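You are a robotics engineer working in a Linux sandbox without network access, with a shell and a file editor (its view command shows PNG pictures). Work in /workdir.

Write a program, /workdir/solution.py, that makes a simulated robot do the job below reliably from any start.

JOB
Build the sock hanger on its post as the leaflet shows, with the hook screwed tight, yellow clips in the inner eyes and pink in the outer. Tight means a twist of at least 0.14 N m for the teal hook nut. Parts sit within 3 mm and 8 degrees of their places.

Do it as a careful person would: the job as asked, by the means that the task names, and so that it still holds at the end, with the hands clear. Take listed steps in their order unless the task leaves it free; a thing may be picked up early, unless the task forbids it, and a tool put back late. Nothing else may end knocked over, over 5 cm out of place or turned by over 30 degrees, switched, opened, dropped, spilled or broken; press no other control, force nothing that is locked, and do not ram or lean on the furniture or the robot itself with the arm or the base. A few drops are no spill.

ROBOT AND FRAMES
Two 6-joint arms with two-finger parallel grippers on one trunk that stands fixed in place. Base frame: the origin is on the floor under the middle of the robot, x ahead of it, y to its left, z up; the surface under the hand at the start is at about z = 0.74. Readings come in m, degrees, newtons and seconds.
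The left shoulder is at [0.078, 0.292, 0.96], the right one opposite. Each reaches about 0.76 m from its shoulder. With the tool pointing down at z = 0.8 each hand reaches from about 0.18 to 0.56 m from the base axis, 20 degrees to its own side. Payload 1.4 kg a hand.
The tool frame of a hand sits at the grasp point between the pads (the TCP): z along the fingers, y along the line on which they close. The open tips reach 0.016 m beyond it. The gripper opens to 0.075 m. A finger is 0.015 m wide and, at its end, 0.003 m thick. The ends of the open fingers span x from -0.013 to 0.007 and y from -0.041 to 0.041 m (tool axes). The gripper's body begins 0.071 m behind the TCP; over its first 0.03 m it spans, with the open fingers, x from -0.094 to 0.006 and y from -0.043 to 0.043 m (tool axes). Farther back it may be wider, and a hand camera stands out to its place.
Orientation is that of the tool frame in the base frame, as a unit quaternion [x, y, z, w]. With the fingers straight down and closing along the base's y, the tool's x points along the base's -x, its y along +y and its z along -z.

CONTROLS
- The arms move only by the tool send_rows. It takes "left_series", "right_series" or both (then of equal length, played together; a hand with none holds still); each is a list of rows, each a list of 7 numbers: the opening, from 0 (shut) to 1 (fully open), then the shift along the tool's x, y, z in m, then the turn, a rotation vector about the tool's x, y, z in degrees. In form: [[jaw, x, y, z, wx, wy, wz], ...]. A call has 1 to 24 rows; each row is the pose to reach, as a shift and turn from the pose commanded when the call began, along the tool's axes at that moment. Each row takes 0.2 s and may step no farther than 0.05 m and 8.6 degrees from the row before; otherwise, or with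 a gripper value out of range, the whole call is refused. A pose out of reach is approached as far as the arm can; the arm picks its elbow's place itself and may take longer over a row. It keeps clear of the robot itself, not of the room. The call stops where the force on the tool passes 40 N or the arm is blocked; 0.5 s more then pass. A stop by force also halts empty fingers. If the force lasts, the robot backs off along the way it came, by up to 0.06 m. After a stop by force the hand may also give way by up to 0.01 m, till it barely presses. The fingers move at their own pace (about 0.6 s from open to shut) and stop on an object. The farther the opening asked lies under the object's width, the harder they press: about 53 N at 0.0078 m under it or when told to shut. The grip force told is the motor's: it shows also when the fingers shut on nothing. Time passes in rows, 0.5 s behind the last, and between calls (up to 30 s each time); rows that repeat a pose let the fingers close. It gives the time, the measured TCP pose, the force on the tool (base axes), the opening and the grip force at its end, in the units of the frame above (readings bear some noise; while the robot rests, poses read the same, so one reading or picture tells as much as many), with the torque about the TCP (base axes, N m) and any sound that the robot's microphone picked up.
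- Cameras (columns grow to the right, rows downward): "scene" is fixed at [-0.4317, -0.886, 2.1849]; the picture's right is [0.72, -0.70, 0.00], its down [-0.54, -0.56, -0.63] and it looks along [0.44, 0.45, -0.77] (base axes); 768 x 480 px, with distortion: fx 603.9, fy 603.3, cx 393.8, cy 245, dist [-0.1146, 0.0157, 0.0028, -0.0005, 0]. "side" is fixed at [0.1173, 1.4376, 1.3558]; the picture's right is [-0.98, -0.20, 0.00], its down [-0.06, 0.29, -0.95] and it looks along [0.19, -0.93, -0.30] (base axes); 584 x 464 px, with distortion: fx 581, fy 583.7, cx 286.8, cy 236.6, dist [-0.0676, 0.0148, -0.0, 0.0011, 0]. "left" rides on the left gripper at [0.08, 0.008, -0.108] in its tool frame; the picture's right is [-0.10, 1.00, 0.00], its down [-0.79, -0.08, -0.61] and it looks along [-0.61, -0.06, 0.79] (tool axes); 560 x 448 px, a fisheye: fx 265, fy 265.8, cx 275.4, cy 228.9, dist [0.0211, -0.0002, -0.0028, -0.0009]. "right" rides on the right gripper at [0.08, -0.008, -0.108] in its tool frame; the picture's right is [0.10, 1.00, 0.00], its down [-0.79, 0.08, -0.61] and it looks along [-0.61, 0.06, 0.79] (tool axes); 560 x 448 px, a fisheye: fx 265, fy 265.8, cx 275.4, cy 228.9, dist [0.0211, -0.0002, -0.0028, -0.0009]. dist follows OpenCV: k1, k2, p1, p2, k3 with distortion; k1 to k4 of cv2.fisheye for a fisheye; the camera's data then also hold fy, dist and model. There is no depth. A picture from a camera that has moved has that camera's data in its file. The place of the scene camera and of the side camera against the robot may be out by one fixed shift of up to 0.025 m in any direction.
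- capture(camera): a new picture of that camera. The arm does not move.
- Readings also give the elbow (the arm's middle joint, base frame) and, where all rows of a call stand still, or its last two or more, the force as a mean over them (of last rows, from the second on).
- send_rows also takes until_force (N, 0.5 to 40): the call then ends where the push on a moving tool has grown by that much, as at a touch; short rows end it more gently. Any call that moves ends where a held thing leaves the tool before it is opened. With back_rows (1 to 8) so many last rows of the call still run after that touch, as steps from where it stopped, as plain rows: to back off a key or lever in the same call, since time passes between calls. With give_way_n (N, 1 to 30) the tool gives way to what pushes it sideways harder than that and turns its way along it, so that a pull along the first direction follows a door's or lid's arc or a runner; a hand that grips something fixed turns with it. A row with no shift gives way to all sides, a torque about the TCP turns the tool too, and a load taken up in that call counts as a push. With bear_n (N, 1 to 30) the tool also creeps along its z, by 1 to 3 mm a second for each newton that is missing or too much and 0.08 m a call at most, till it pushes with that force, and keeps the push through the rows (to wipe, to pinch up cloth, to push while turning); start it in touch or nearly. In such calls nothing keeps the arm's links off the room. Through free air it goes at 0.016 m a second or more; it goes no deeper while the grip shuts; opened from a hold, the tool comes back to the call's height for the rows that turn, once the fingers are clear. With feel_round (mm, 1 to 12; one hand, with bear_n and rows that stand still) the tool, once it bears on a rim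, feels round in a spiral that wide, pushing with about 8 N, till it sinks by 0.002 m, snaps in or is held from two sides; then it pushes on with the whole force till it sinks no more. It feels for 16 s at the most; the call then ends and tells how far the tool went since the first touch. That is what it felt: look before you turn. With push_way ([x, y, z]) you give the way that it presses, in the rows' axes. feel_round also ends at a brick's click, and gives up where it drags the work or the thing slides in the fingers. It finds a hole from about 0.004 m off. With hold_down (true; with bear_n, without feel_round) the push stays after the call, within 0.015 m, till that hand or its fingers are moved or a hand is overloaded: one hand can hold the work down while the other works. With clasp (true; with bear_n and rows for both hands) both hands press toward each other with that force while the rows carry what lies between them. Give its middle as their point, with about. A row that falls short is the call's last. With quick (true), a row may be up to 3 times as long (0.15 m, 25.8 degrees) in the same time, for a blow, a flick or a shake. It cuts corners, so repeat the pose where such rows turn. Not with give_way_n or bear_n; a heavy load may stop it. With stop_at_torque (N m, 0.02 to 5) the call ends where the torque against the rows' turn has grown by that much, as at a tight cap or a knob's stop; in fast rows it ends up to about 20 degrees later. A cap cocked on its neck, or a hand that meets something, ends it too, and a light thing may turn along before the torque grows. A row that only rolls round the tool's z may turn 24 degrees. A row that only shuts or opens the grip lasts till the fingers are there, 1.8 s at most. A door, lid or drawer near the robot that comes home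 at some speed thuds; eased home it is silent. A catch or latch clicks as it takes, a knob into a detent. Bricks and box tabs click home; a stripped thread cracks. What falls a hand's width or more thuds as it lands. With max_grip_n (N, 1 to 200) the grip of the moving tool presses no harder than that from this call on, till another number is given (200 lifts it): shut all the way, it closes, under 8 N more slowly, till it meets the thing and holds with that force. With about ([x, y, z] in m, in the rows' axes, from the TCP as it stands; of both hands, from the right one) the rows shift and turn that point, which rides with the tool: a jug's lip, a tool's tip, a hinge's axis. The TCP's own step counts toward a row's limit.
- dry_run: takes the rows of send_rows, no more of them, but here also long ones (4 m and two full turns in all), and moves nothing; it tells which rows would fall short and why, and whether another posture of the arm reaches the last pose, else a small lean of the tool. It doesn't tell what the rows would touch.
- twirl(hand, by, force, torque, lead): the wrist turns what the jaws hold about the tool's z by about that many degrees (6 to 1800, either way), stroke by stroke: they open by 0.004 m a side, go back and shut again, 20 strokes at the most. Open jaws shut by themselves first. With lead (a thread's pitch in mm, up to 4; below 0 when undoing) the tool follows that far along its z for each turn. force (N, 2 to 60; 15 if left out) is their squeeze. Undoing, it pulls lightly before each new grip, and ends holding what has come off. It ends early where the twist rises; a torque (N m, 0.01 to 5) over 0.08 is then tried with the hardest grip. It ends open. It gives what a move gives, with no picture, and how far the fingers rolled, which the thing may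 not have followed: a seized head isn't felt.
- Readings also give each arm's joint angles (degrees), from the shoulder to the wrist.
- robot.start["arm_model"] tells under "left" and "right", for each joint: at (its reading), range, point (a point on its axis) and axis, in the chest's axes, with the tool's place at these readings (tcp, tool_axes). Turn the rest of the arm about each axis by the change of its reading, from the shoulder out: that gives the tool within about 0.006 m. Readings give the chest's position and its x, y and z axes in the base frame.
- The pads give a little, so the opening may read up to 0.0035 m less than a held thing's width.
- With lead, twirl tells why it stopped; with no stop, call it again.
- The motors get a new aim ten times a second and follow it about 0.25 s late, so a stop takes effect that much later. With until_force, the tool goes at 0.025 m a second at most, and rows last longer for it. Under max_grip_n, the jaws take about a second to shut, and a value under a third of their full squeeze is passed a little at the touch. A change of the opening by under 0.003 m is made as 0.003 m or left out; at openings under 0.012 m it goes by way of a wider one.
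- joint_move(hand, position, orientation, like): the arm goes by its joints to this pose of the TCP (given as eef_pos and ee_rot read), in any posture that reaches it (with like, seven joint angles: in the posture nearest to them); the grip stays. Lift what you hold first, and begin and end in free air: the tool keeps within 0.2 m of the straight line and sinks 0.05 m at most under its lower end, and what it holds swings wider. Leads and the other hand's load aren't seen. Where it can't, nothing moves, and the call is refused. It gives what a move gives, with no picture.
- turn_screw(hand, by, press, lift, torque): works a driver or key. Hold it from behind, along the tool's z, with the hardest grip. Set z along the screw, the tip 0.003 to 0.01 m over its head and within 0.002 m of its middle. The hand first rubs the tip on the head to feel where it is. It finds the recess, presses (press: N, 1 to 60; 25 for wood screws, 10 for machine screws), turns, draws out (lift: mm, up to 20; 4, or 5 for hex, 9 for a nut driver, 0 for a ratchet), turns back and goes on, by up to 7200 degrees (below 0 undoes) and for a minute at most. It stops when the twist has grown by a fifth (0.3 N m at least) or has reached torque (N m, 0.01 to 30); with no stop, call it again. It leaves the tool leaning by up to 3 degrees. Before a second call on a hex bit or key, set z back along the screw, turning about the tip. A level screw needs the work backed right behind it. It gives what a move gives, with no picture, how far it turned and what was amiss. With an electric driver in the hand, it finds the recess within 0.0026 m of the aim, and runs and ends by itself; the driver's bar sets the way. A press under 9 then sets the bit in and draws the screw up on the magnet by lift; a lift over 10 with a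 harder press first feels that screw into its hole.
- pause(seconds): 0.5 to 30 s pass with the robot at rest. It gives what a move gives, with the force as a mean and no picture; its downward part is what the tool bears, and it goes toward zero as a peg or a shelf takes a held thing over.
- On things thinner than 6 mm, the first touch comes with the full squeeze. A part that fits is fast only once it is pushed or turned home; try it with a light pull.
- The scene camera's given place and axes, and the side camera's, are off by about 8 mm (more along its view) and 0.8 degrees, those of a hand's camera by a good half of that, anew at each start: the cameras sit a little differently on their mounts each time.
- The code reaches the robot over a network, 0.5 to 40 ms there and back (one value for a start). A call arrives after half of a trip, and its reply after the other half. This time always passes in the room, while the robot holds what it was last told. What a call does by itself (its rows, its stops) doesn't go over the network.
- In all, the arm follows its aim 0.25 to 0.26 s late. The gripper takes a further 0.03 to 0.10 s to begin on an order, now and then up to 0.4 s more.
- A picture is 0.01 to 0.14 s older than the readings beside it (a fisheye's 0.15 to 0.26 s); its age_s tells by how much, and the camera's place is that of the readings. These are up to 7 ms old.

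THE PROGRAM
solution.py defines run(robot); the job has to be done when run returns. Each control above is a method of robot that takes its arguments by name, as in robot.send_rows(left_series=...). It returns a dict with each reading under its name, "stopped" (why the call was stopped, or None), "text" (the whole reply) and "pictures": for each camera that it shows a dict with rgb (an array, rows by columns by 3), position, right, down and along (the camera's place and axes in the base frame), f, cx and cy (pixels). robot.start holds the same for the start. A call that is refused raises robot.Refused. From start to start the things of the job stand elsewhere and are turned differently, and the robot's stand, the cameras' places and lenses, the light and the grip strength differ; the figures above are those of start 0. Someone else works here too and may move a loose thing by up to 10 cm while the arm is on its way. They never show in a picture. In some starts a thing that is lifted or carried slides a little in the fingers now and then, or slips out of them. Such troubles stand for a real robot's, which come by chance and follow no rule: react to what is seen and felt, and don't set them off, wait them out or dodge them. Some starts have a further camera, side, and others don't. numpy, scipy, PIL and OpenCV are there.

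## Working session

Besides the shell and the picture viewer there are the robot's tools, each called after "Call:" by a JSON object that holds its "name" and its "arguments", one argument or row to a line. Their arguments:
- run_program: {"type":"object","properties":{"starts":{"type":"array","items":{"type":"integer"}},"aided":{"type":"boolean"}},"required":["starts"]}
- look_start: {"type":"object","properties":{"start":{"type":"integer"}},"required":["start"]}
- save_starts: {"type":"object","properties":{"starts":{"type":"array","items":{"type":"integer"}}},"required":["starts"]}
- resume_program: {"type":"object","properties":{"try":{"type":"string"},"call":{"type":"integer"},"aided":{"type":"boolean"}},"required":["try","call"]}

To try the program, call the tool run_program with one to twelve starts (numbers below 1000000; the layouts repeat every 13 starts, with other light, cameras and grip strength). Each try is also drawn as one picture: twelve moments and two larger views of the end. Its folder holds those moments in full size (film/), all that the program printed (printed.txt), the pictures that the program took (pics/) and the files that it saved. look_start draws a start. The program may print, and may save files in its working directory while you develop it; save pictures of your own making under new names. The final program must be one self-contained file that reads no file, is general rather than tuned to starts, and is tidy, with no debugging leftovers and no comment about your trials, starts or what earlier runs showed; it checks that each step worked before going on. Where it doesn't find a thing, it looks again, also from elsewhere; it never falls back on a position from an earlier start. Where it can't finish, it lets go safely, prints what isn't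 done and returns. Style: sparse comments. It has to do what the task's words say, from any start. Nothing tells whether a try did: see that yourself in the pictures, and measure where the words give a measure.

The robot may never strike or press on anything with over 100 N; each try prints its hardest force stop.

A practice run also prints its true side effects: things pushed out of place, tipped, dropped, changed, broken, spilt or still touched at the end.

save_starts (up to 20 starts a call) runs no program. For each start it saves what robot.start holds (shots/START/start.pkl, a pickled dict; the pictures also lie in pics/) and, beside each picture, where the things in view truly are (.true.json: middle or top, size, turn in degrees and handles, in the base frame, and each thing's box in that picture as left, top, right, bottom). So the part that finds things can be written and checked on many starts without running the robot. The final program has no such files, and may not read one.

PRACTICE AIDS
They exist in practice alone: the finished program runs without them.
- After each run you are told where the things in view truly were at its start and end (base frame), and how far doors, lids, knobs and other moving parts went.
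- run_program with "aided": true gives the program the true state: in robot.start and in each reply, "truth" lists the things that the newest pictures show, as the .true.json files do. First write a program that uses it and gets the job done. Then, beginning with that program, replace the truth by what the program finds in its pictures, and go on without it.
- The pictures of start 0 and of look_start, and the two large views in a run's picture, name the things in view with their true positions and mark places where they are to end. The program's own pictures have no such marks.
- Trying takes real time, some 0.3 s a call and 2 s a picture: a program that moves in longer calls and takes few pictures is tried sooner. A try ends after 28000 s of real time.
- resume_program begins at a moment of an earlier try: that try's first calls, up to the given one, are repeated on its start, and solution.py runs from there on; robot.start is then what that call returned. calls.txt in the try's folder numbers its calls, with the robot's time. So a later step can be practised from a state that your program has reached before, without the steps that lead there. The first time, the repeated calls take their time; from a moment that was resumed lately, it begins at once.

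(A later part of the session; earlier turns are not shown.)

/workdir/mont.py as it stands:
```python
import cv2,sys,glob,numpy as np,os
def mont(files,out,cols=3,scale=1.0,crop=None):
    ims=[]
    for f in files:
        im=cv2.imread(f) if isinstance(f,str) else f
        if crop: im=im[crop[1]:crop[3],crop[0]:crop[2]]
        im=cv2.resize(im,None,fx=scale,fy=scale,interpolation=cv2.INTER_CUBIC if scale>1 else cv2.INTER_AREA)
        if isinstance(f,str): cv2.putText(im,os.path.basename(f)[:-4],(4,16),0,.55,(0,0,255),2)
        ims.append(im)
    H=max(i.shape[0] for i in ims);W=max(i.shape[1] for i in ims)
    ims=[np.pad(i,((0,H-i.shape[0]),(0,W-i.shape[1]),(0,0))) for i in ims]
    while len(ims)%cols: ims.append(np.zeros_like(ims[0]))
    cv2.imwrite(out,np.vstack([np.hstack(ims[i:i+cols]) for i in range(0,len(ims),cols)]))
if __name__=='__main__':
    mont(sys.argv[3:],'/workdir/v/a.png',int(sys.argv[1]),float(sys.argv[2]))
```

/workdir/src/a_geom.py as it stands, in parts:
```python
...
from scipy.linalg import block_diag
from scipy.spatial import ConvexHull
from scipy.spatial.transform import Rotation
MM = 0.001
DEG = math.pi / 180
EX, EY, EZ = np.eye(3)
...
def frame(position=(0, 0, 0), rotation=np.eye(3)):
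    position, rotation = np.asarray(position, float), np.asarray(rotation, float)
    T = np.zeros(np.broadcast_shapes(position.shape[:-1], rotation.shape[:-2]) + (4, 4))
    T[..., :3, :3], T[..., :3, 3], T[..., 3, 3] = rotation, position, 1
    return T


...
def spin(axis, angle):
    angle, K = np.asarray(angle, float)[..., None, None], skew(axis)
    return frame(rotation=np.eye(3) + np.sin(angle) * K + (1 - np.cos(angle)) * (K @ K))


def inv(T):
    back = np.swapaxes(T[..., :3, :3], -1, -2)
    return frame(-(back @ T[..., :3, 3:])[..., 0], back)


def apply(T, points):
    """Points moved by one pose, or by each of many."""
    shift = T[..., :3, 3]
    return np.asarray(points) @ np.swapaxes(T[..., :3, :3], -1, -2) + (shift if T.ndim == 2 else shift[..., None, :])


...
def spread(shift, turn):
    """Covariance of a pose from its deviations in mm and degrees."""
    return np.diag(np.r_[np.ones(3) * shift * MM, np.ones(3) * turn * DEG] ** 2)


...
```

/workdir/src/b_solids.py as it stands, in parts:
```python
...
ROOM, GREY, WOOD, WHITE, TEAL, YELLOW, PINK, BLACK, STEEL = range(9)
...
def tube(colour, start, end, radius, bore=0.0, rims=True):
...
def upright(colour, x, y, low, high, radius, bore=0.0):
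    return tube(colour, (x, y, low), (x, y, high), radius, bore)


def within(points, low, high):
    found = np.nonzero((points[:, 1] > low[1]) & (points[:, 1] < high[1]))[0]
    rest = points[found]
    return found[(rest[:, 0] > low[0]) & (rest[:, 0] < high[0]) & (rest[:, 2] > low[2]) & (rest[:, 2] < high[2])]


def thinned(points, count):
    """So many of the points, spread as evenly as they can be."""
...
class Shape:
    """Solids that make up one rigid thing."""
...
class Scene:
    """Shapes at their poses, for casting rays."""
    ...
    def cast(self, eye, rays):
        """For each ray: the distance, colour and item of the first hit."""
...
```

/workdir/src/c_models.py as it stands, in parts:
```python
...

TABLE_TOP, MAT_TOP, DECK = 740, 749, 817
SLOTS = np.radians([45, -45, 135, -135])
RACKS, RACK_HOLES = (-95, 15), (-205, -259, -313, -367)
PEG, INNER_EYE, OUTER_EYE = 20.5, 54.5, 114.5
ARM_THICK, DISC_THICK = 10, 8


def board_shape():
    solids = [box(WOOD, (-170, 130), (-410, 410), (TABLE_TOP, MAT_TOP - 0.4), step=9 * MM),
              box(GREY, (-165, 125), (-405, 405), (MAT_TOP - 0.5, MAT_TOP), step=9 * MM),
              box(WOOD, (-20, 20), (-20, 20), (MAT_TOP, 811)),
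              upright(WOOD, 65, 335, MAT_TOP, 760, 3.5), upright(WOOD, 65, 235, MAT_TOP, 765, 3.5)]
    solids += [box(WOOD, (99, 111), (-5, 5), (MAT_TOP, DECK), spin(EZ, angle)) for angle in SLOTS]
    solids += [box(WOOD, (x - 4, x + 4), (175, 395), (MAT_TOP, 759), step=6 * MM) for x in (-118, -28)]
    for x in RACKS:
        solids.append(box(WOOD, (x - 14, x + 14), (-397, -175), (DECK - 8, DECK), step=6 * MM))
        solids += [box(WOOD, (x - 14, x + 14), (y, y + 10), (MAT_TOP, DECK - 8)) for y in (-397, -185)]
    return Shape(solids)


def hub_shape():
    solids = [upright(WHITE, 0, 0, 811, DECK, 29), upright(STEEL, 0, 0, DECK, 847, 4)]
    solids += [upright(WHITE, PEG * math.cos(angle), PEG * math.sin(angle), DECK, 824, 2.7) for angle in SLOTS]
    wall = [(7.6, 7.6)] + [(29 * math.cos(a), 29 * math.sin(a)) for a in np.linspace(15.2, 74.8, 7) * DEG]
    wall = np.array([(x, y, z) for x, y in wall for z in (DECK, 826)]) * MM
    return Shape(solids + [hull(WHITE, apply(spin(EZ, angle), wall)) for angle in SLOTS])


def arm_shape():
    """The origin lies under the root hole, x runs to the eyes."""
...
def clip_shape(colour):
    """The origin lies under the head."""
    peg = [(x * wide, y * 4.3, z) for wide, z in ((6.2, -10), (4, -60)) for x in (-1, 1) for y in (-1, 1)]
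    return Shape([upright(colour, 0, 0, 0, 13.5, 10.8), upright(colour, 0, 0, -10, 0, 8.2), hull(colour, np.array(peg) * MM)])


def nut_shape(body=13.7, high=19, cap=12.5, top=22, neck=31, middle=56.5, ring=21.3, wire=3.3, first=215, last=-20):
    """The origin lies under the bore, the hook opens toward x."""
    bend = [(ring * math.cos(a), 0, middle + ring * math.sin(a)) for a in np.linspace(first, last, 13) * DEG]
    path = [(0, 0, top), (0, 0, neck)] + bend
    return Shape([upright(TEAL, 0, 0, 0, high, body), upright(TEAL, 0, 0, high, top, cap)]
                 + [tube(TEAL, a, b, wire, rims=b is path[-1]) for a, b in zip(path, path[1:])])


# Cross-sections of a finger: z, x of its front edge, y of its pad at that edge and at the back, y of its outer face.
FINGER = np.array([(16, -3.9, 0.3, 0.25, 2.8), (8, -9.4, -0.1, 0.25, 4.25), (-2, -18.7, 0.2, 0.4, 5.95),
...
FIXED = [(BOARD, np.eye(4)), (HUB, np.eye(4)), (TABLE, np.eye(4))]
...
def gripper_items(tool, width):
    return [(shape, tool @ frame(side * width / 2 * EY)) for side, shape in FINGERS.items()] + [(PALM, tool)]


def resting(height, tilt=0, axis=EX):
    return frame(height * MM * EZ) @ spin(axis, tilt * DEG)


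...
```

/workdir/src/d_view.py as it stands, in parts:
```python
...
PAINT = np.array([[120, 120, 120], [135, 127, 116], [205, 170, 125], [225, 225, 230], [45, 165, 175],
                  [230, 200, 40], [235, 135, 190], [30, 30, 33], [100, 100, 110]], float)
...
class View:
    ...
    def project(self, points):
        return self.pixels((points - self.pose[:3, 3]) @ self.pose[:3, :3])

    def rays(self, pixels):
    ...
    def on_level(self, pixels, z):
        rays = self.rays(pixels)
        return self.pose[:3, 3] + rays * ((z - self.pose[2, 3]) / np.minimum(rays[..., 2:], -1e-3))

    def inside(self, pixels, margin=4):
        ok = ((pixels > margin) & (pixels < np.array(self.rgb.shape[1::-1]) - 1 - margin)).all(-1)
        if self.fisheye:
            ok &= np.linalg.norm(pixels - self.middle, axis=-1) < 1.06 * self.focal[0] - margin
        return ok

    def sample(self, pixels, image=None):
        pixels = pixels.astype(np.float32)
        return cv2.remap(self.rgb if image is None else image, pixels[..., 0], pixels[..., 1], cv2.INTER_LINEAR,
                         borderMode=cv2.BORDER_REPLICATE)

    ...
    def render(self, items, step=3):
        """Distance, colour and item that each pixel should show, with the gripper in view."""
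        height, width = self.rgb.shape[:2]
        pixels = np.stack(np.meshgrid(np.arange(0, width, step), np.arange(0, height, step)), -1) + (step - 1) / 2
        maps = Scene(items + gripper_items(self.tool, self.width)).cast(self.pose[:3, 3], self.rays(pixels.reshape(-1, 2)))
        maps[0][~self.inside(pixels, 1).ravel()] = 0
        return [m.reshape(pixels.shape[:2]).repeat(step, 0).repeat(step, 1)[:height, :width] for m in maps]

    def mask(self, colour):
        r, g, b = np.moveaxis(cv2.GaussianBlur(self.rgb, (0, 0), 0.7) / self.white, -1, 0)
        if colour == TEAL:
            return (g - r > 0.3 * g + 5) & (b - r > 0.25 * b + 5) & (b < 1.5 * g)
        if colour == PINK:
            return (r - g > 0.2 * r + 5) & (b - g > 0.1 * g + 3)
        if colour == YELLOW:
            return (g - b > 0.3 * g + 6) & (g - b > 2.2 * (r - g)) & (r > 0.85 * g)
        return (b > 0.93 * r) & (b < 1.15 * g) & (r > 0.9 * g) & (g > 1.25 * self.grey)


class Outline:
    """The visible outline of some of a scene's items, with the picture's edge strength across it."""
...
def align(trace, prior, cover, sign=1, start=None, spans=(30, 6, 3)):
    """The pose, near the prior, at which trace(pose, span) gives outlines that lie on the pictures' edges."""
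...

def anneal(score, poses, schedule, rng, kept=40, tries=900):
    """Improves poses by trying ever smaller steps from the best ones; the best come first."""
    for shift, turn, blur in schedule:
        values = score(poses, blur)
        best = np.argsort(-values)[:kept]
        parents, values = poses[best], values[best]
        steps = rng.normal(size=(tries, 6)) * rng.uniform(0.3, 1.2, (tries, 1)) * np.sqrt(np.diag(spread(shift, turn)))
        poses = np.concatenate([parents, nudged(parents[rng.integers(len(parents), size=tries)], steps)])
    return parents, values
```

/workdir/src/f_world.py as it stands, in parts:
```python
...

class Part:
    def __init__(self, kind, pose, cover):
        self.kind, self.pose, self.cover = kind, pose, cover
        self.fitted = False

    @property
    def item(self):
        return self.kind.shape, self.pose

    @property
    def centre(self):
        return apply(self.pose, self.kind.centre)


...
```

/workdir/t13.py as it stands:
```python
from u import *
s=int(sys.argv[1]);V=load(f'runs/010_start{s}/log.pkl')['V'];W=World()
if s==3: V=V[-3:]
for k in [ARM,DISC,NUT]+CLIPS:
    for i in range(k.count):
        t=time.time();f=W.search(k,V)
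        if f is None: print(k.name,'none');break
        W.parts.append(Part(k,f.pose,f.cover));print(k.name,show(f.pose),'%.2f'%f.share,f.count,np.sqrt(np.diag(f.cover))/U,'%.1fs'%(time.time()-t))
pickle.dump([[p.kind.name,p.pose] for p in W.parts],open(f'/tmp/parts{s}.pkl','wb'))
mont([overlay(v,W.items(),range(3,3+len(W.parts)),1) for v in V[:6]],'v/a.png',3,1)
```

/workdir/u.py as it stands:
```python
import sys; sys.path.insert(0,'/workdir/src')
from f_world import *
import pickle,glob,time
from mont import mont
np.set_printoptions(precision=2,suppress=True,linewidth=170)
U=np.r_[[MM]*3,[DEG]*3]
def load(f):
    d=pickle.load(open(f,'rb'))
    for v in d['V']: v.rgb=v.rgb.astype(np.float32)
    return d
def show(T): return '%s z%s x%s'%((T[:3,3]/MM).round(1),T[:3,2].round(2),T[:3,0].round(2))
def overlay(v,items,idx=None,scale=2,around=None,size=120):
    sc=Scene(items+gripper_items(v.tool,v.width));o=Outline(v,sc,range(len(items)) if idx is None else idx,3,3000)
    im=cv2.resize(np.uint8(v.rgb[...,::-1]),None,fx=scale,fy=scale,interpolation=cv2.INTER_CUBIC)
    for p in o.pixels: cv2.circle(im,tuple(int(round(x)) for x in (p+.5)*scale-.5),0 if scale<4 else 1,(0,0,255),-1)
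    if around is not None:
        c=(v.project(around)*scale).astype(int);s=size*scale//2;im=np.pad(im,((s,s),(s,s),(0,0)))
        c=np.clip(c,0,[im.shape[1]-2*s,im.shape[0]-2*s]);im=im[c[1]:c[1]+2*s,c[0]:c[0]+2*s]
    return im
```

```bash
cd /workdir
python3 - <<'E'
import re
s=open('src/c_models.py').read()
a=s.index('def nut_shape');b=s.index('# Cross-sections')
s=s[:a]+'''def nut_shape():
    """The origin lies under the bore, the hook opens toward x."""
    bend = [(RING * math.cos(a), 0, RING_HEIGHT + RING * math.sin(a)) for a in np.linspace(218.5, -10, 13) * DEG]
    path = [(0, 0, 20), (0, 0, 29.8)] + bend
    return Shape([upright(TEAL, 0, 0, 0, 17.5, 13.8), upright(TEAL, 0, 0, 17.5, 20, 11.5)]
                 + [tube(TEAL, a, b, 3.5, rims=b is path[-1]) for a, b in zip(path, path[1:])])


'''+s[b:]
s=s.replace("ARM_THICK, DISC_THICK = 10, 8\n","ARM_THICK, DISC_THICK, STUD_TOP = 10, 8, 847\nRING, RING_HEIGHT = 19.9, 55.7\n").replace("DECK, 847, 4","DECK, STUD_TOP, 4")
a=s.index('def resting')
s=s[:a]+'''def placed(x, y, z, turn=0.0):
    return frame(np.array([x, y, z]) * MM) @ spin(EZ, turn)


def resting(height, tilt=0, roll=0):
    return placed(0, 0, height) @ spin(EX, tilt * DEG) @ spin(EZ, roll * DEG)


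def turns(count):
    return spin(EZ, np.arange(count) * 2 * math.pi / count)


class Kind:
    """A sort of loose part: its shape, the ways it can lie, where it can be stowed, and the turns that don't change it."""

    def __init__(self, name, count, shape, rests, stows, symmetries):
        self.name, self.count, self.shape, self.colour = name, count, shape, shape.colour[0]
        self.rests, self.stows, self.symmetries = np.array(rests), np.array(stows), np.array(symmetries)
        self.round = len(symmetries) > 2
        cloud = np.random.default_rng(0).uniform(shape.low, shape.high, (20000, 3))
        depth = -shape.distance(cloud)
        self.core, self.centre = thinned(cloud[depth > 1.2 * MM], 60), cloud[depth > 0].mean(0)
        edges = shape.edges[:, 0]
        self.skin = thinned(edges[shape.distance(edges) > -0.3 * MM], 220)


ARM = Kind("hanger arm", 4, arm_shape(), [resting(0)],
           [placed(x, y, RAIL_TOP, turn) for x, turn in ((-135, 0), (-11, math.pi)) for y in np.arange(199, 380, 28.5)],
           [np.eye(4), resting(ARM_THICK, 180)])
DISC = Kind("clamp disc", 1, Shape([upright(WHITE, 0, 0, 0, DISC_THICK, 28.5, 5)]), [resting(0)],
            [placed(65, 235, 757)], turns(24))
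NUT = Kind("hook nut", 1, nut_shape(), [resting(0), resting(16.5, 102), resting(16.5, -102)],
           [placed(65, 335, MAT_TOP)], [np.eye(4)])
CLIPS = [Kind(f"{name} clip", 4, clip_shape(colour), [resting(10.2, 84), resting(10.2, 84, 90)],
              [placed(x, y, DECK, math.pi / 2) for x in RACKS for y in RACK_HOLES], turns(24))
         for name, colour in (("yellow", YELLOW), ("pink", PINK))]
KINDS = [ARM, DISC, NUT] + CLIPS

ARM_PLACES = spin(EZ, SLOTS) @ placed(PEG, 0, DECK)
PLACES = {ARM: ARM_PLACES, DISC: placed(0, 0, DECK + ARM_THICK)[None], NUT: placed(0, 0, DECK + ARM_THICK + DISC_THICK)[None],
          CLIPS[0]: ARM_PLACES @ placed(INNER_EYE, 0, ARM_THICK), CLIPS[1]: ARM_PLACES @ placed(OUTER_EYE, 0, ARM_THICK)}
'''
s=s.replace("TABLE_TOP, MAT_TOP, DECK = 740, 749, 817","TABLE_TOP, MAT_TOP, RAIL_TOP, DECK = 740, 749, 759, 817").replace("(175, 395), (MAT_TOP, 759)","(175, 395), (MAT_TOP, RAIL_TOP)")
open('src/c_models.py','w').write(s)

s=open('src/d_view.py').read()
s=s.replace('''def anneal(score, poses, schedule, rng, kept=40, tries=900):''','''def anneal(score, poses, schedule, rng, kept=40, tries=900, freedom=1):''').replace("size=tries)], steps)])","size=tries)], steps * freedom)])")
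s=s.replace('''        if colour == YELLOW:
            return (g - b > 0.3''','''        if colour == WOOD:
            return (b < 0.8 * r) & (g < r) & (g > b)
        if colour == YELLOW:
            return (g - b > 0.3''')
open('src/d_view.py','w').write(s)

s=open('src/f_world.py').read()
a=s.index('class Part:')
s=s[:a]+'''LEVEL, FREE = np.array([1, 1, 0, 0, 0, 1]), np.ones(6)


def doubt(kind, pose, shift, turn):
    """Covariance of a part's pose; a round one may have any turn about its own axis."""
    own = np.r_[0, 0, 0, pose[:3, 2]] * 25 * DEG * kind.round
    return spread(shift, turn) + np.outer(own, own)


def apart(kind, first, second):
    """How far two poses of a part differ, at the worst of its points."""
    points = kind.core[:6] * ([0, 0, 1] if kind.round else [1, 0, 0] if kind is ARM else 1)
    points = points + ARM_THICK / 2 * MM * EZ * (kind is ARM)
    return np.linalg.norm(apply(first - second, points), axis=-1).max(-1)


class Part:
    def __init__(self, kind, pose, cover):
        self.kind, self.pose, self.cover = kind, pose, cover
        self.done = False

    @property
    def item(self):
        return self.kind.shape, self.pose

    @property
    def centre(self):
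        return apply(self.pose, self.kind.centre)


class Evidence:
    """The pixels of a colour in one picture that no known thing accounts for."""

    def __init__(self, world, view, colour, without):
        self.view = view
        depth, painted, _ = view.render(world.items(without))
        rows, columns = np.nonzero(view.mask(colour))
        shown = np.zeros(depth.shape, np.uint8)
        shown[rows, columns] = 1
        foreign = (painted == ROOM) | (depth == 0) | (cv2.dilate(np.uint8(painted == colour), np.ones((7, 7))) > 0)
        foreign[rows, columns] |= world.from_leaflet(view.on_level(np.column_stack([columns, rows]), TABLE_TOP * MM)) < -8 * MM
        self.spare = cv2.morphologyEx(shown * ~foreign, cv2.MORPH_OPEN, np.ones((2, 2)))
        self.outside = cv2.distanceTransform(1 - self.spare, cv2.DIST_L2, 3)
        self.depth = np.float32(np.where(shown & foreign | (depth == 0), 0, np.minimum(depth, 9)))

    def score(self, points, blur):
        view = self.view
        pixels = view.project(points)
        value = np.maximum(1 - view.sample(pixels, self.outside) / blur, -1)
        seen = np.linalg.norm(points - view.pose[:3, 3], axis=-1) < view.sample(pixels, self.depth) + 4 * MM
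        return np.where(seen & view.inside(pixels), value, 0).mean(1)

    def tally(self, kind, pose):
        """Of the pixels that the part would cover: how many show its colour, and how many clearly don't."""
        view = self.view
        corners = view.project(apply(pose, kind.skin))
        low, high = np.maximum(corners.min(0), 0).astype(int), np.minimum(corners.max(0) + 1, self.depth.shape[::-1]).astype(int)
        x, y = (a.ravel() for a in np.meshgrid(np.arange(low[0], high[0]), np.arange(low[1], high[1])))
        depth = Scene([(kind.shape, pose)]).cast(view.pose[:3, 3], view.rays(np.column_stack([x, y])))[0]
        outside = self.outside[y, x][depth < self.depth[y, x] + 2 * MM]
        return np.array([(outside == 0).sum(), (outside > 1.5).sum()])

    def guesses(self, kind, count, tumbled, rng):
        """Poses that put some point of the part on a spare pixel."""
        pixels = np.argwhere(self.spare)[:, ::-1]
        if len(pixels) < 10:
            return np.zeros((0, 4, 4))
        poses = spin(EZ, rng.uniform(0, 2 * math.pi, count)) @ kind.rests[rng.integers(len(kind.rests), size=count)]
        floor = rng.choice([TABLE_TOP, MAT_TOP, MAT_TOP, RAIL_TOP if kind is ARM else MAT_TOP], count)
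        if tumbled:
            poses[::2, :3, :3] = Rotation.random(len(poses[::2]), rng).as_matrix()
            floor = TABLE_TOP + 100 * rng.random(count) ** 2
        anchors = np.einsum("nij,nj->ni", poses[:, :3, :3], kind.core[rng.integers(len(kind.core), size=count)])
        heights = floor * MM + poses[:, 2, 3] + anchors[:, 2]
        poses[:, :3, 3] = self.view.on_level(pixels[rng.integers(len(pixels), size=count)], heights[:, None]) - anchors
        return poses


class World:
    """The parts that were found, and how far back the table is known to be bare, in the board's frame."""

    BACK = np.stack(np.meshgrid(np.arange(175, 300, 5), np.arange(-500, 501, 20), TABLE_TOP), -1)[:, :, 0] * MM

    def __init__(self):
        self.parts, self.rng = [], np.random.default_rng(0)
        self.bare = np.zeros(self.BACK.shape[:2], bool)
        self.foot = self.BACK[:, 0, 0]

    def items(self, without=None):
        return FIXED + [part.item for part in self.parts if part is not without]

    def scene(self, view, first=(), without=None):
        return Scene(list(first) + self.items(without) + gripper_items(view.tool, view.width))

    def note_table(self, view):
        pixels = view.project(self.BACK)
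        plain = cv2.erode(np.float32(view.mask(WOOD) | view.mask(TEAL)), np.ones((2, 2)))
        self.bare |= view.inside(pixels) & (view.sample(pixels, plain) > 0.4)
        clear = np.cumprod(self.bare, axis=1).sum(1)
        self.foot = self.BACK[0, 0, 0] + 5 * MM * minimum_filter1d(clear, 5)

    def from_leaflet(self, points):
        """Distance from the leaflet, which leans back from where the bare table ends."""
        return np.interp(points[..., 1], self.BACK[:, 0, 1], self.foot) + 0.3 * (points[..., 2] - TABLE_TOP * MM) - points[..., 0]

    def distance(self, points, without=None, far=15 * MM):
        """Signed distance of points from all things, up to a limit."""
        flat = points.reshape(-1, 3)
        result = np.minimum(self.from_leaflet(flat), far)
        for shape, T in self.items(without):
            corners = apply(T, list(itertools.product(*zip(shape.low, shape.high))))
            near = within(flat, corners.min(0) - far, corners.max(0) + far)
            result[near] = np.minimum(result[near], shape.distance(apply(inv(T), flat[near]), far))
        return result.reshape(points.shape[:-1])

    def place_camera(self, view, prior, cover, held=None, **options):
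        """Fits the camera's pose to the outline of the board and the hub."""
        hold = held and inv(view.pose) @ held.pose

        def trace(pose, span):
            view.pose = pose
            if held:
                held.pose = pose @ hold
            return [Outline(view, self.scene(view), [0, 1], span)]

        return align(trace, prior, cover, -1, **options)

    def fit(self, kind, views, prior, cover, without=None, **options):
        """Fits a part's pose to its outline."""
        def trace(pose, span):
            return [Outline(view, self.scene(view, [(kind.shape, pose)], without), [0], span, 300) for view in views]

        return align(trace, prior, cover, **options)

    def search(self, kind, views, without=None):
        """The best fit of one more part of this kind to pictures from several sides, or None."""
        evidence = [Evidence(self, view, kind.colour, without) for view in views]

        def score(poses, blur):
            points = apply(poses, kind.core)
            sunk = np.maximum(TABLE_TOP * MM - points[..., 2].min(1), 0) / (15 * MM)
            return sum(e.score(points, blur) - sunk for e in evidence) - 9 * ~on_table(poses[:, :3, 3])

        seats = np.concatenate([kind.stows, PLACES[kind]])
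        trials = [(pose, 1.5, 1.5, 1.15) for pose in seats[score(seats, 3) > 0.15]]
        for freedom, shift, turn, favour in ((LEVEL, (3, 3, 0.8), (2, 2, 6), 1.0), (FREE, 3, 6, 0.85)):
            poses = np.concatenate([e.guesses(kind, 5000 // len(views), freedom is FREE, self.rng) for e in evidence])
            poses = poses[np.argsort(-score(poses, 5))[:400]] if len(poses) else poses
            for _ in range(3):
                if len(poses):
                    near = apart(kind, poses, poses[0]) < 25 * MM
                    best, values = anneal(score, poses[near], [(6, 10, 5), (4, 7, 3), (2.5, 4, 2), (1.5, 3, 1.5), (1, 1, 1)],
                                          self.rng, 20, 300, freedom)
                    poses = poses[~near]
                    trials += [(best[0], shift, turn, favour)] if values[0] > 0.2 else []
        best, most = None, 0
        for pose, shift, turn, favour in trials:
            fit = self.fit(kind, views, pose, doubt(kind, pose, shift, turn), without, spans=(9, 6, 3))
            shown, missing = sum(e.tally(kind, fit.pose) for e in evidence)
            room = self.distance(apply(fit.pose, kind.skin), without).min()
            value = (shown - 2 * missing) * favour * math.sqrt(fit.share) * (1 if favour > 1 or abs(room) < 3 * MM else 0.7)
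            if value > most and shown > 100 and fit.share > 0.5 and fit.count > 25:
                best, most = fit, value
        return best


def on_table(points):
    return (points[:, 0] > -0.24) & (points[:, 0] < 0.3) & (abs(points[:, 1]) < 0.53)
'''
open('src/f_world.py','w').write(s)
s=open('src/a_geom.py').read()
s=s.replace("from scipy.spatial import ConvexHull","from scipy.ndimage import minimum_filter1d\nfrom scipy.spatial import ConvexHull")
open('src/a_geom.py','w').write(s)
s=open('t13.py').read()
s=s.replace("for k in [ARM","for v in V: W.note_table(v)\nprint((W.foot[::3]/MM).round())\nfor k in [ARM").replace(",np.sqrt(np.diag(f.cover))/U","")
open('t13.py','w').write(s)
E
python3 t13.py 2;python3 t13.py 1; python3 t13.py 4
```

```text
[300. 300. 300. 300. 215. 210. 215. 225. 240. 270. 270. 270. 300. 300. 175. 300. 300.]
hanger arm [-134.8  199.2  759.5] z[ 0.   -0.01  1.  ] x[ 1. -0. -0.] 0.87 573 2.7s
hanger arm [-134.8  313.1  759.5] z[0.   0.01 1.  ] x[ 1.  0. -0.] 0.85 510 2.5s
hanger arm [-134.8  370.1  759.2] z[0.   0.01 1.  ] x[ 1.  0. -0.] 0.81 511 2.4s
hanger arm [-134.8  256.   759.5] z[0.   0.01 1.  ] x[ 1. -0. -0.] 0.85 523 2.3s
clamp disc none
hook nut [138.1 366.9 762.5] z[-0.87 -0.49 -0.01] x[-0.45  0.78  0.44] 0.95 433 1.9s
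yellow clip [-66.6 -87.4 759.1] z[0.89 0.44 0.09] x[ 0.01 -0.23  0.97] 0.81 228 1.6s
yellow clip [   5.9 -351.3  758.9] z[0.73 0.68 0.1 ] x[-0.68  0.7   0.2 ] 0.72 155 1.6s
yellow clip [-107.4 -320.7  759.1] z[ 0.47 -0.88  0.09] x[0.11 0.16 0.98] 0.74 153 1.6s
yellow clip [  18.2 -261.6  818.7] z[-0.59  0.47  0.66] x[-0.73 -0.66 -0.19] 0.94 75 1.4s
pink clip [ -95.  -258.8  815.5] z[-0.01  0.    1.  ] x[-0.04  1.   -0.  ] 0.88 102 1.8s
pink clip [ -95.5 -366.8  815.9] z[-0.02  0.02  1.  ] x[-0.04  1.   -0.02] 0.96 107 1.7s
pink clip [  40.9 -219.8  759.9] z[-0.82 -0.54  0.16] x[ 0.55 -0.84 -0.02] 0.86 108 1.6s
pink clip [  14.4 -312.8  817.1] z[0.   0.01 1.  ] x[ 0.08  1.   -0.01] 0.94 173 1.4s
[270. 270. 265. 270. 300. 200. 175. 175. 265. 245. 245. 230. 175. 175. 300. 300. 300.]
hanger arm [-134.8  199.   759.1] z[-0.  0.  1.] x[ 1. -0.  0.] 0.90 448 2.1s
hanger arm [-134.6  370.1  759. ] z[0.   0.02 1.  ] x[ 1. -0. -0.] 0.78 391 1.9s
hanger arm [-134.8  313.   759.1] z[-0.    0.01  1.  ] x[ 1. -0.  0.] 0.92 417 1.8s
hanger arm [-134.7  255.9  759.1] z[-0.    0.02  1.  ] x[ 1. -0.  0.] 0.91 441 1.7s
clamp disc [ 66.2 236.5 758.4] z[0.1  0.07 0.99] x[ 0.99 -0.04 -0.1 ] 0.94 268 1.6s
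hook nut [-118.8  411.1  763.4] z[-0.46  0.85 -0.26] x[ 0.88  0.47 -0.03] 0.94 232 1.4s
yellow clip [ -95.2 -312.7  815.7] z[-0.01  0.02  1.  ] x[ 0.22  0.98 -0.02] 1.00 96 1.5s
yellow clip [-110.9 -167.8  815.8] z[-0.05  0.12  0.99] x[-0.42 -0.9   0.09] 0.80 168 1.5s
yellow clip [  17.7 -261.5  821.1] z[-0.62  0.58  0.53] x[-0.13 -0.74  0.66] 0.88 66 1.4s
yellow clip none
pink clip [ -95.2 -258.7  815.6] z[-0.01  0.    1.  ] x[-0.11  0.99 -0.01] 0.93 111 1.7s
pink clip [ -95.7 -366.5  816.2] z[-0.01  0.02  1.  ] x[ 0.06  1.   -0.02] 0.92 113 1.6s
pink clip [  19.1 -208.3  817.9] z[-0.6   0.46  0.65] x[-0.8  -0.4  -0.45] 0.80 93 1.5s
pink clip [  20.5 -314.9  817.6] z[-0.7   0.27  0.66] x[-0.12 -0.96  0.26] 0.86 36 1.4s
[265. 245. 220. 200. 200. 200. 185. 190. 255. 275. 290. 300. 300. 300. 300. 300. 300.]
hanger arm [-134.8  198.7  759.5] z[-0.  0.  1.] x[1. 0. 0.] 0.89 709 3.4s
hanger arm [-134.8  255.8  759.1] z[-0.  0.  1.] x[ 1. -0.  0.] 0.81 584 3.1s
hanger arm [-134.8  370.1  759.1] z[-0.  0.  1.] x[1. 0. 0.] 0.77 492 3.0s
hanger arm [-134.9  312.8  759. ] z[-0.    0.01  1.  ] x[ 1. -0.  0.] 0.81 563 2.7s
clamp disc none
hook nut [104.4 271.6 766.4] z[ 0.95  0.13 -0.29] x[ 0.18 -0.98  0.13] 0.93 518 2.4s
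yellow clip [  15.1 -367.2  817.1] z[0. 0. 1.] x[ 0.17  0.99 -0.01] 0.91 200 2.2s
yellow clip [ -95.1 -204.5  816. ] z[-0.01 -0.02  1.  ] x[-0.    1.    0.02] 0.94 119 2.1s
yellow clip [ -95.  -312.9  815.6] z[-0.01  0.01  1.  ] x[ 0.09  1.   -0.  ] 0.93 104 2.2s
yellow clip [  39.7 -263.1  812.2] z[ 0.05 -0.01  1.  ] x[ 0.29 -0.96 -0.02] 0.86 115 2.0s
pink clip [ -43.6 -257.6  759.2] z[ 1.   -0.04  0.08] x[-0.07  0.15  0.99] 0.78 203 2.4s
pink clip [  25.9 -208.3  759.9] z[-0.86 -0.49  0.14] x[ 0.18 -0.03  0.98] 0.91 203 2.4s
pink clip [ -94.9 -367.2  814.9] z[-0.02  0.01  1.  ] x[-0.1   0.99 -0.02] 0.94 101 2.1s
pink clip [  58.6 -291.4  758.7] z[0.31 0.94 0.1 ] x[-0.9   0.26  0.34] 0.80 49 1.9s
```

```bash
cd /workdir; cat > t16.py <<'E'
from u import *
ims=[]
for s,c in ((2,(15,-259,800)),(1,(15,-290,800)),(2,(65,235,760)),(4,(65,235,760))):
    V=load(f'runs/010_start{s}/log.pkl')['V'];W=World();c=np.array(c)*MM
    V=sorted([v for v in V if v.inside(v.project(c),20)],key=lambda v:np.linalg.norm(v.pose[:3,3]-c))[:3]
    for v in V:
        p=v.project(c).astype(int);im=v.rgb.copy();m=im*.5
        for k,cc in ((TEAL,(0,0,255)),(PINK,(255,0,0)),(YELLOW,(0,255,0)),(WHITE,(255,255,255))): m[v.mask(k)]=cc
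        for a in (im,m):
            a=np.pad(a,((50,50),(50,50),(0,0)));ims.append(np.uint8(a[p[1]:p[1]+100,p[0]:p[0]+100,::-1]))
        print(s,v.white,v.grey,v.rgb[p[1]-8,p[0]-8])
mont(ims,'v/a.png',6,2.4)
E
python3 t16.py
```

```text
2 [1.03 1.01 0.96] 112.333336 [144. 132. 118.]
2 [1.02 1.01 0.97] 116.0 [99. 89. 77.]
2 [1.02 1.01 0.97] 108.0 [124. 115. 103.]
1 [1.05 1.   0.95] 126.666664 [23. 17. 13.]
1 [1.05 1.   0.95] 126.0 [54. 16. 22.]
1 [1.04 1.   0.96] 126.0 [73. 31. 37.]
2 [0.88 1.03 1.09] 96.0 [213. 224. 235.]
2 [0.84 1.05 1.11] 106.0 [37. 37. 33.]
2 [1.01 1.01 0.97] 112.666664 [172. 167. 159.]
4 [0.96 1.01 1.03] 144.66667 [248. 246. 247.]
4 [0.94 1.01 1.04] 118.333336 [255. 253. 252.]
4 [0.93 1.02 1.05] 127.666664 [94. 90. 86.]
```

View /workdir/v/a.png

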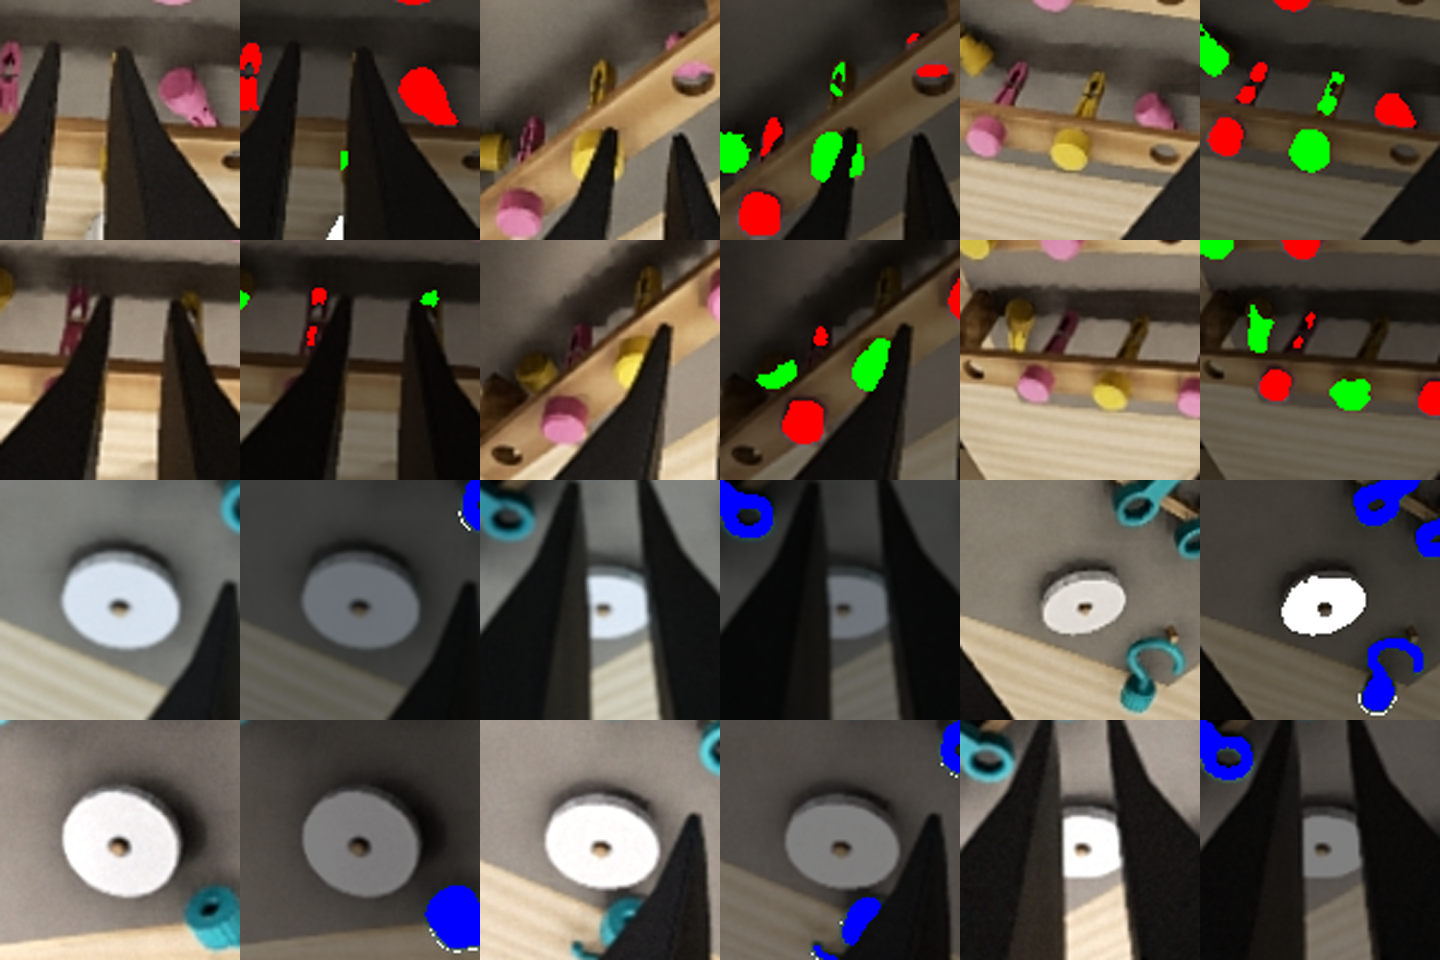

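```bash
cd /workdir; python3 - <<'E'
s=open('src/d_view.py').read()
s=s.replace("return (b > 0.93 * r) & (b < 1.15 * g) & (r > 0.9 * g) & (g > 1.25 * self.grey)","return (b > 0.83 * r) & (g > 0.83 * r) & (r > 0.88 * g) & (g > 1.25 * self.grey)")
s=s.replace('''    def mask(self, colour):''','''    def balance(self):
        """Takes the mat as the measure of colour cast and brightness."""
        mat = self.rgb[self.render(FIXED, 6)[1] == GREY]
        if len(mat) > 500:
            cast = np.median(mat, 0) / PAINT[GREY]
            self.white, self.grey = np.float32(cast / cast.mean()), np.percentile(mat[:, 1], 70)

    def mask(self, colour):''')
open('src/d_view.py','w').write(s)
s=open('src/f_world.py').read()
s=s.replace('''        self.depth = np.float32(np.where(shown & foreign | (depth == 0), 0, np.minimum(depth, 9)))''','''        unclear = np.where(shown, foreign, view.rgb.mean(-1) < 0.55 * view.grey)
        self.depth = np.float32(np.where(unclear, 0, np.minimum(depth, 9)))''')
open('src/f_world.py','w').write(s)
s=open('u.py').read()
s=s.replace("v.rgb=v.rgb.astype(np.float32)","v.rgb=v.rgb.astype(np.float32);v.balance()")
open('u.py','w').write(s)
E
(python3 t13.py 2;python3 t13.py 1; python3 t13.py 4;python3 t13.py 3) | grep -v "^hanger"
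```

```text
[300. 300. 300. 300. 215. 210. 215. 225. 240. 270. 270. 270. 300. 300. 175. 300. 300.]
clamp disc [ 65.5 235.1 759.8] z[0.13 0.1  0.99] x[ 0.92 -0.38 -0.08] 0.92 311 1.7s
hook nut [138.2 366.9 762.5] z[-0.87 -0.49 -0.01] x[-0.44  0.78  0.44] 0.95 436 1.8s
yellow clip [-66.3 -87.6 758.9] z[0.89 0.44 0.1 ] x[-0.45  0.86  0.23] 0.83 227 1.6s
yellow clip [   5.8 -351.2  758.9] z[0.72 0.68 0.1 ] x[-0.69  0.7   0.18] 0.72 154 1.6s
yellow clip [-107.4 -320.6  759.1] z[ 0.47 -0.88  0.09] x[0.88 0.48 0.04] 0.80 163 1.5s
yellow clip [  14.8 -259.   816.9] z[-0.    0.01  1.  ] x[-0.05  1.   -0.01] 0.93 180 1.5s
pink clip [ -95.  -258.8  815.5] z[-0.01  0.    1.  ] x[-0.04  1.   -0.  ] 0.88 102 1.7s
pink clip [ -95.5 -366.7  816. ] z[-0.02  0.02  1.  ] x[-0.03  1.   -0.02] 0.95 106 1.7s
pink clip [  40.9 -219.8  759.9] z[-0.82 -0.54  0.16] x[ 0.55 -0.84 -0.03] 0.87 109 1.6s
pink clip [  14.4 -312.8  817.1] z[0.   0.01 1.  ] x[ 0.08  1.   -0.01] 0.94 174 1.5s
[270. 275. 270. 270. 300. 200. 175. 175. 265. 245. 245. 230. 175. 175. 300. 300. 300.]
clamp disc [ 66.2 236.5 758.4] z[0.1  0.07 0.99] x[ 0.99 -0.04 -0.1 ] 0.94 268 1.5s
hook nut [-118.8  411.1  763.4] z[-0.46  0.85 -0.26] x[ 0.88  0.47 -0.03] 0.94 232 1.2s
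yellow clip [-111.1 -167.5  815.7] z[-0.03  0.06  1.  ] x[-0.45  0.89 -0.07] 0.83 195 1.4s
yellow clip [ -95.2 -312.7  815.7] z[-0.01  0.02  1.  ] x[ 0.22  0.98 -0.02] 1.00 96 1.3s
yellow clip [  21.4 -360.4  760. ] z[-0.89  0.44  0.12] x[0.14 0.02 0.99] 0.94 147 1.3s
yellow clip [  15.  -258.9  816.6] z[-0.01  0.02  1.  ] x[ 0.12  0.99 -0.02] 0.97 160 1.2s
pink clip [ -95.7 -366.5  816.2] z[-0.01  0.02  1.  ] x[ 0.06  1.   -0.02] 0.92 113 1.4s
pink clip [ -95.2 -258.7  815.6] z[-0.01  0.    1.  ] x[-0.11  0.99 -0.01] 0.92 110 1.4s
pink clip [  15.  -204.8  815.9] z[-0.01  0.01  1.  ] x[-0.17  0.99 -0.01] 0.95 169 1.4s
pink clip [  14.7 -312.9  817.3] z[-0.01  0.01  1.  ] x[ 0.17  0.99 -0.01] 0.92 133 1.1s
[265. 245. 220. 200. 200. 200. 185. 190. 255. 275. 290. 300. 300. 300. 300. 300. 300.]
clamp disc [ 65.  234.8 757.3] z[-0.   -0.01  1.  ] x[ 0.96 -0.27  0.  ] 0.86 449 2.1s
hook nut [104.4 271.6 766.4] z[ 0.95  0.13 -0.29] x[ 0.18 -0.98  0.13] 0.95 496 2.3s
yellow clip [  15.1 -367.2  817.1] z[0. 0. 1.] x[ 0.17  0.99 -0.01] 0.91 200 2.2s
yellow clip [ -95.  -312.9  815.6] z[-0.01  0.01  1.  ] x[ 0.09  1.   -0.  ] 0.93 104 2.1s
yellow clip [ -95.1 -204.5  816. ] z[-0.01 -0.02  1.  ] x[-0.    1.    0.02] 0.94 119 2.0s
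yellow clip [  35.5 -262.   826.5] z[ 0.61 -0.11 -0.79] x[-0.79 -0.22 -0.58] 0.61 88 1.8s
pink clip [ -43.6 -257.6  759.2] z[ 1.   -0.04  0.08] x[-0.07  0.18  0.98] 0.78 203 2.3s
pink clip [  25.8 -208.3  760. ] z[-0.86 -0.5   0.14] x[ 0.51 -0.85  0.14] 0.91 186 2.2s
pink clip [ -94.9 -367.2  814.9] z[-0.02  0.01  1.  ] x[-0.1   0.99 -0.02] 0.94 101 2.0s
pink clip [  58.6 -291.4  758.7] z[0.31 0.94 0.1 ] x[-0.9   0.26  0.34] 0.82 51 1.9s
[300. 175. 175. 175. 185. 175. 175. 275. 285. 255. 185. 185. 185. 195. 300. 175. 175.]
clamp disc [ 65.3 234.7 756.7] z[ 0.01 -0.    1.  ] x[ 1.    0.09 -0.01] 0.90 142 0.8s
hook nut [137.  350.9 764.8] z[-0.81 -0.56 -0.17] x[-0.57  0.82  0.02] 0.89 140 0.7s
yellow clip [ -62.6 -185.   758.9] z[0.56 0.82 0.11] x[ 0.01 -0.14  0.99] 0.77 27 0.5s
yellow clip none
pink clip none
```

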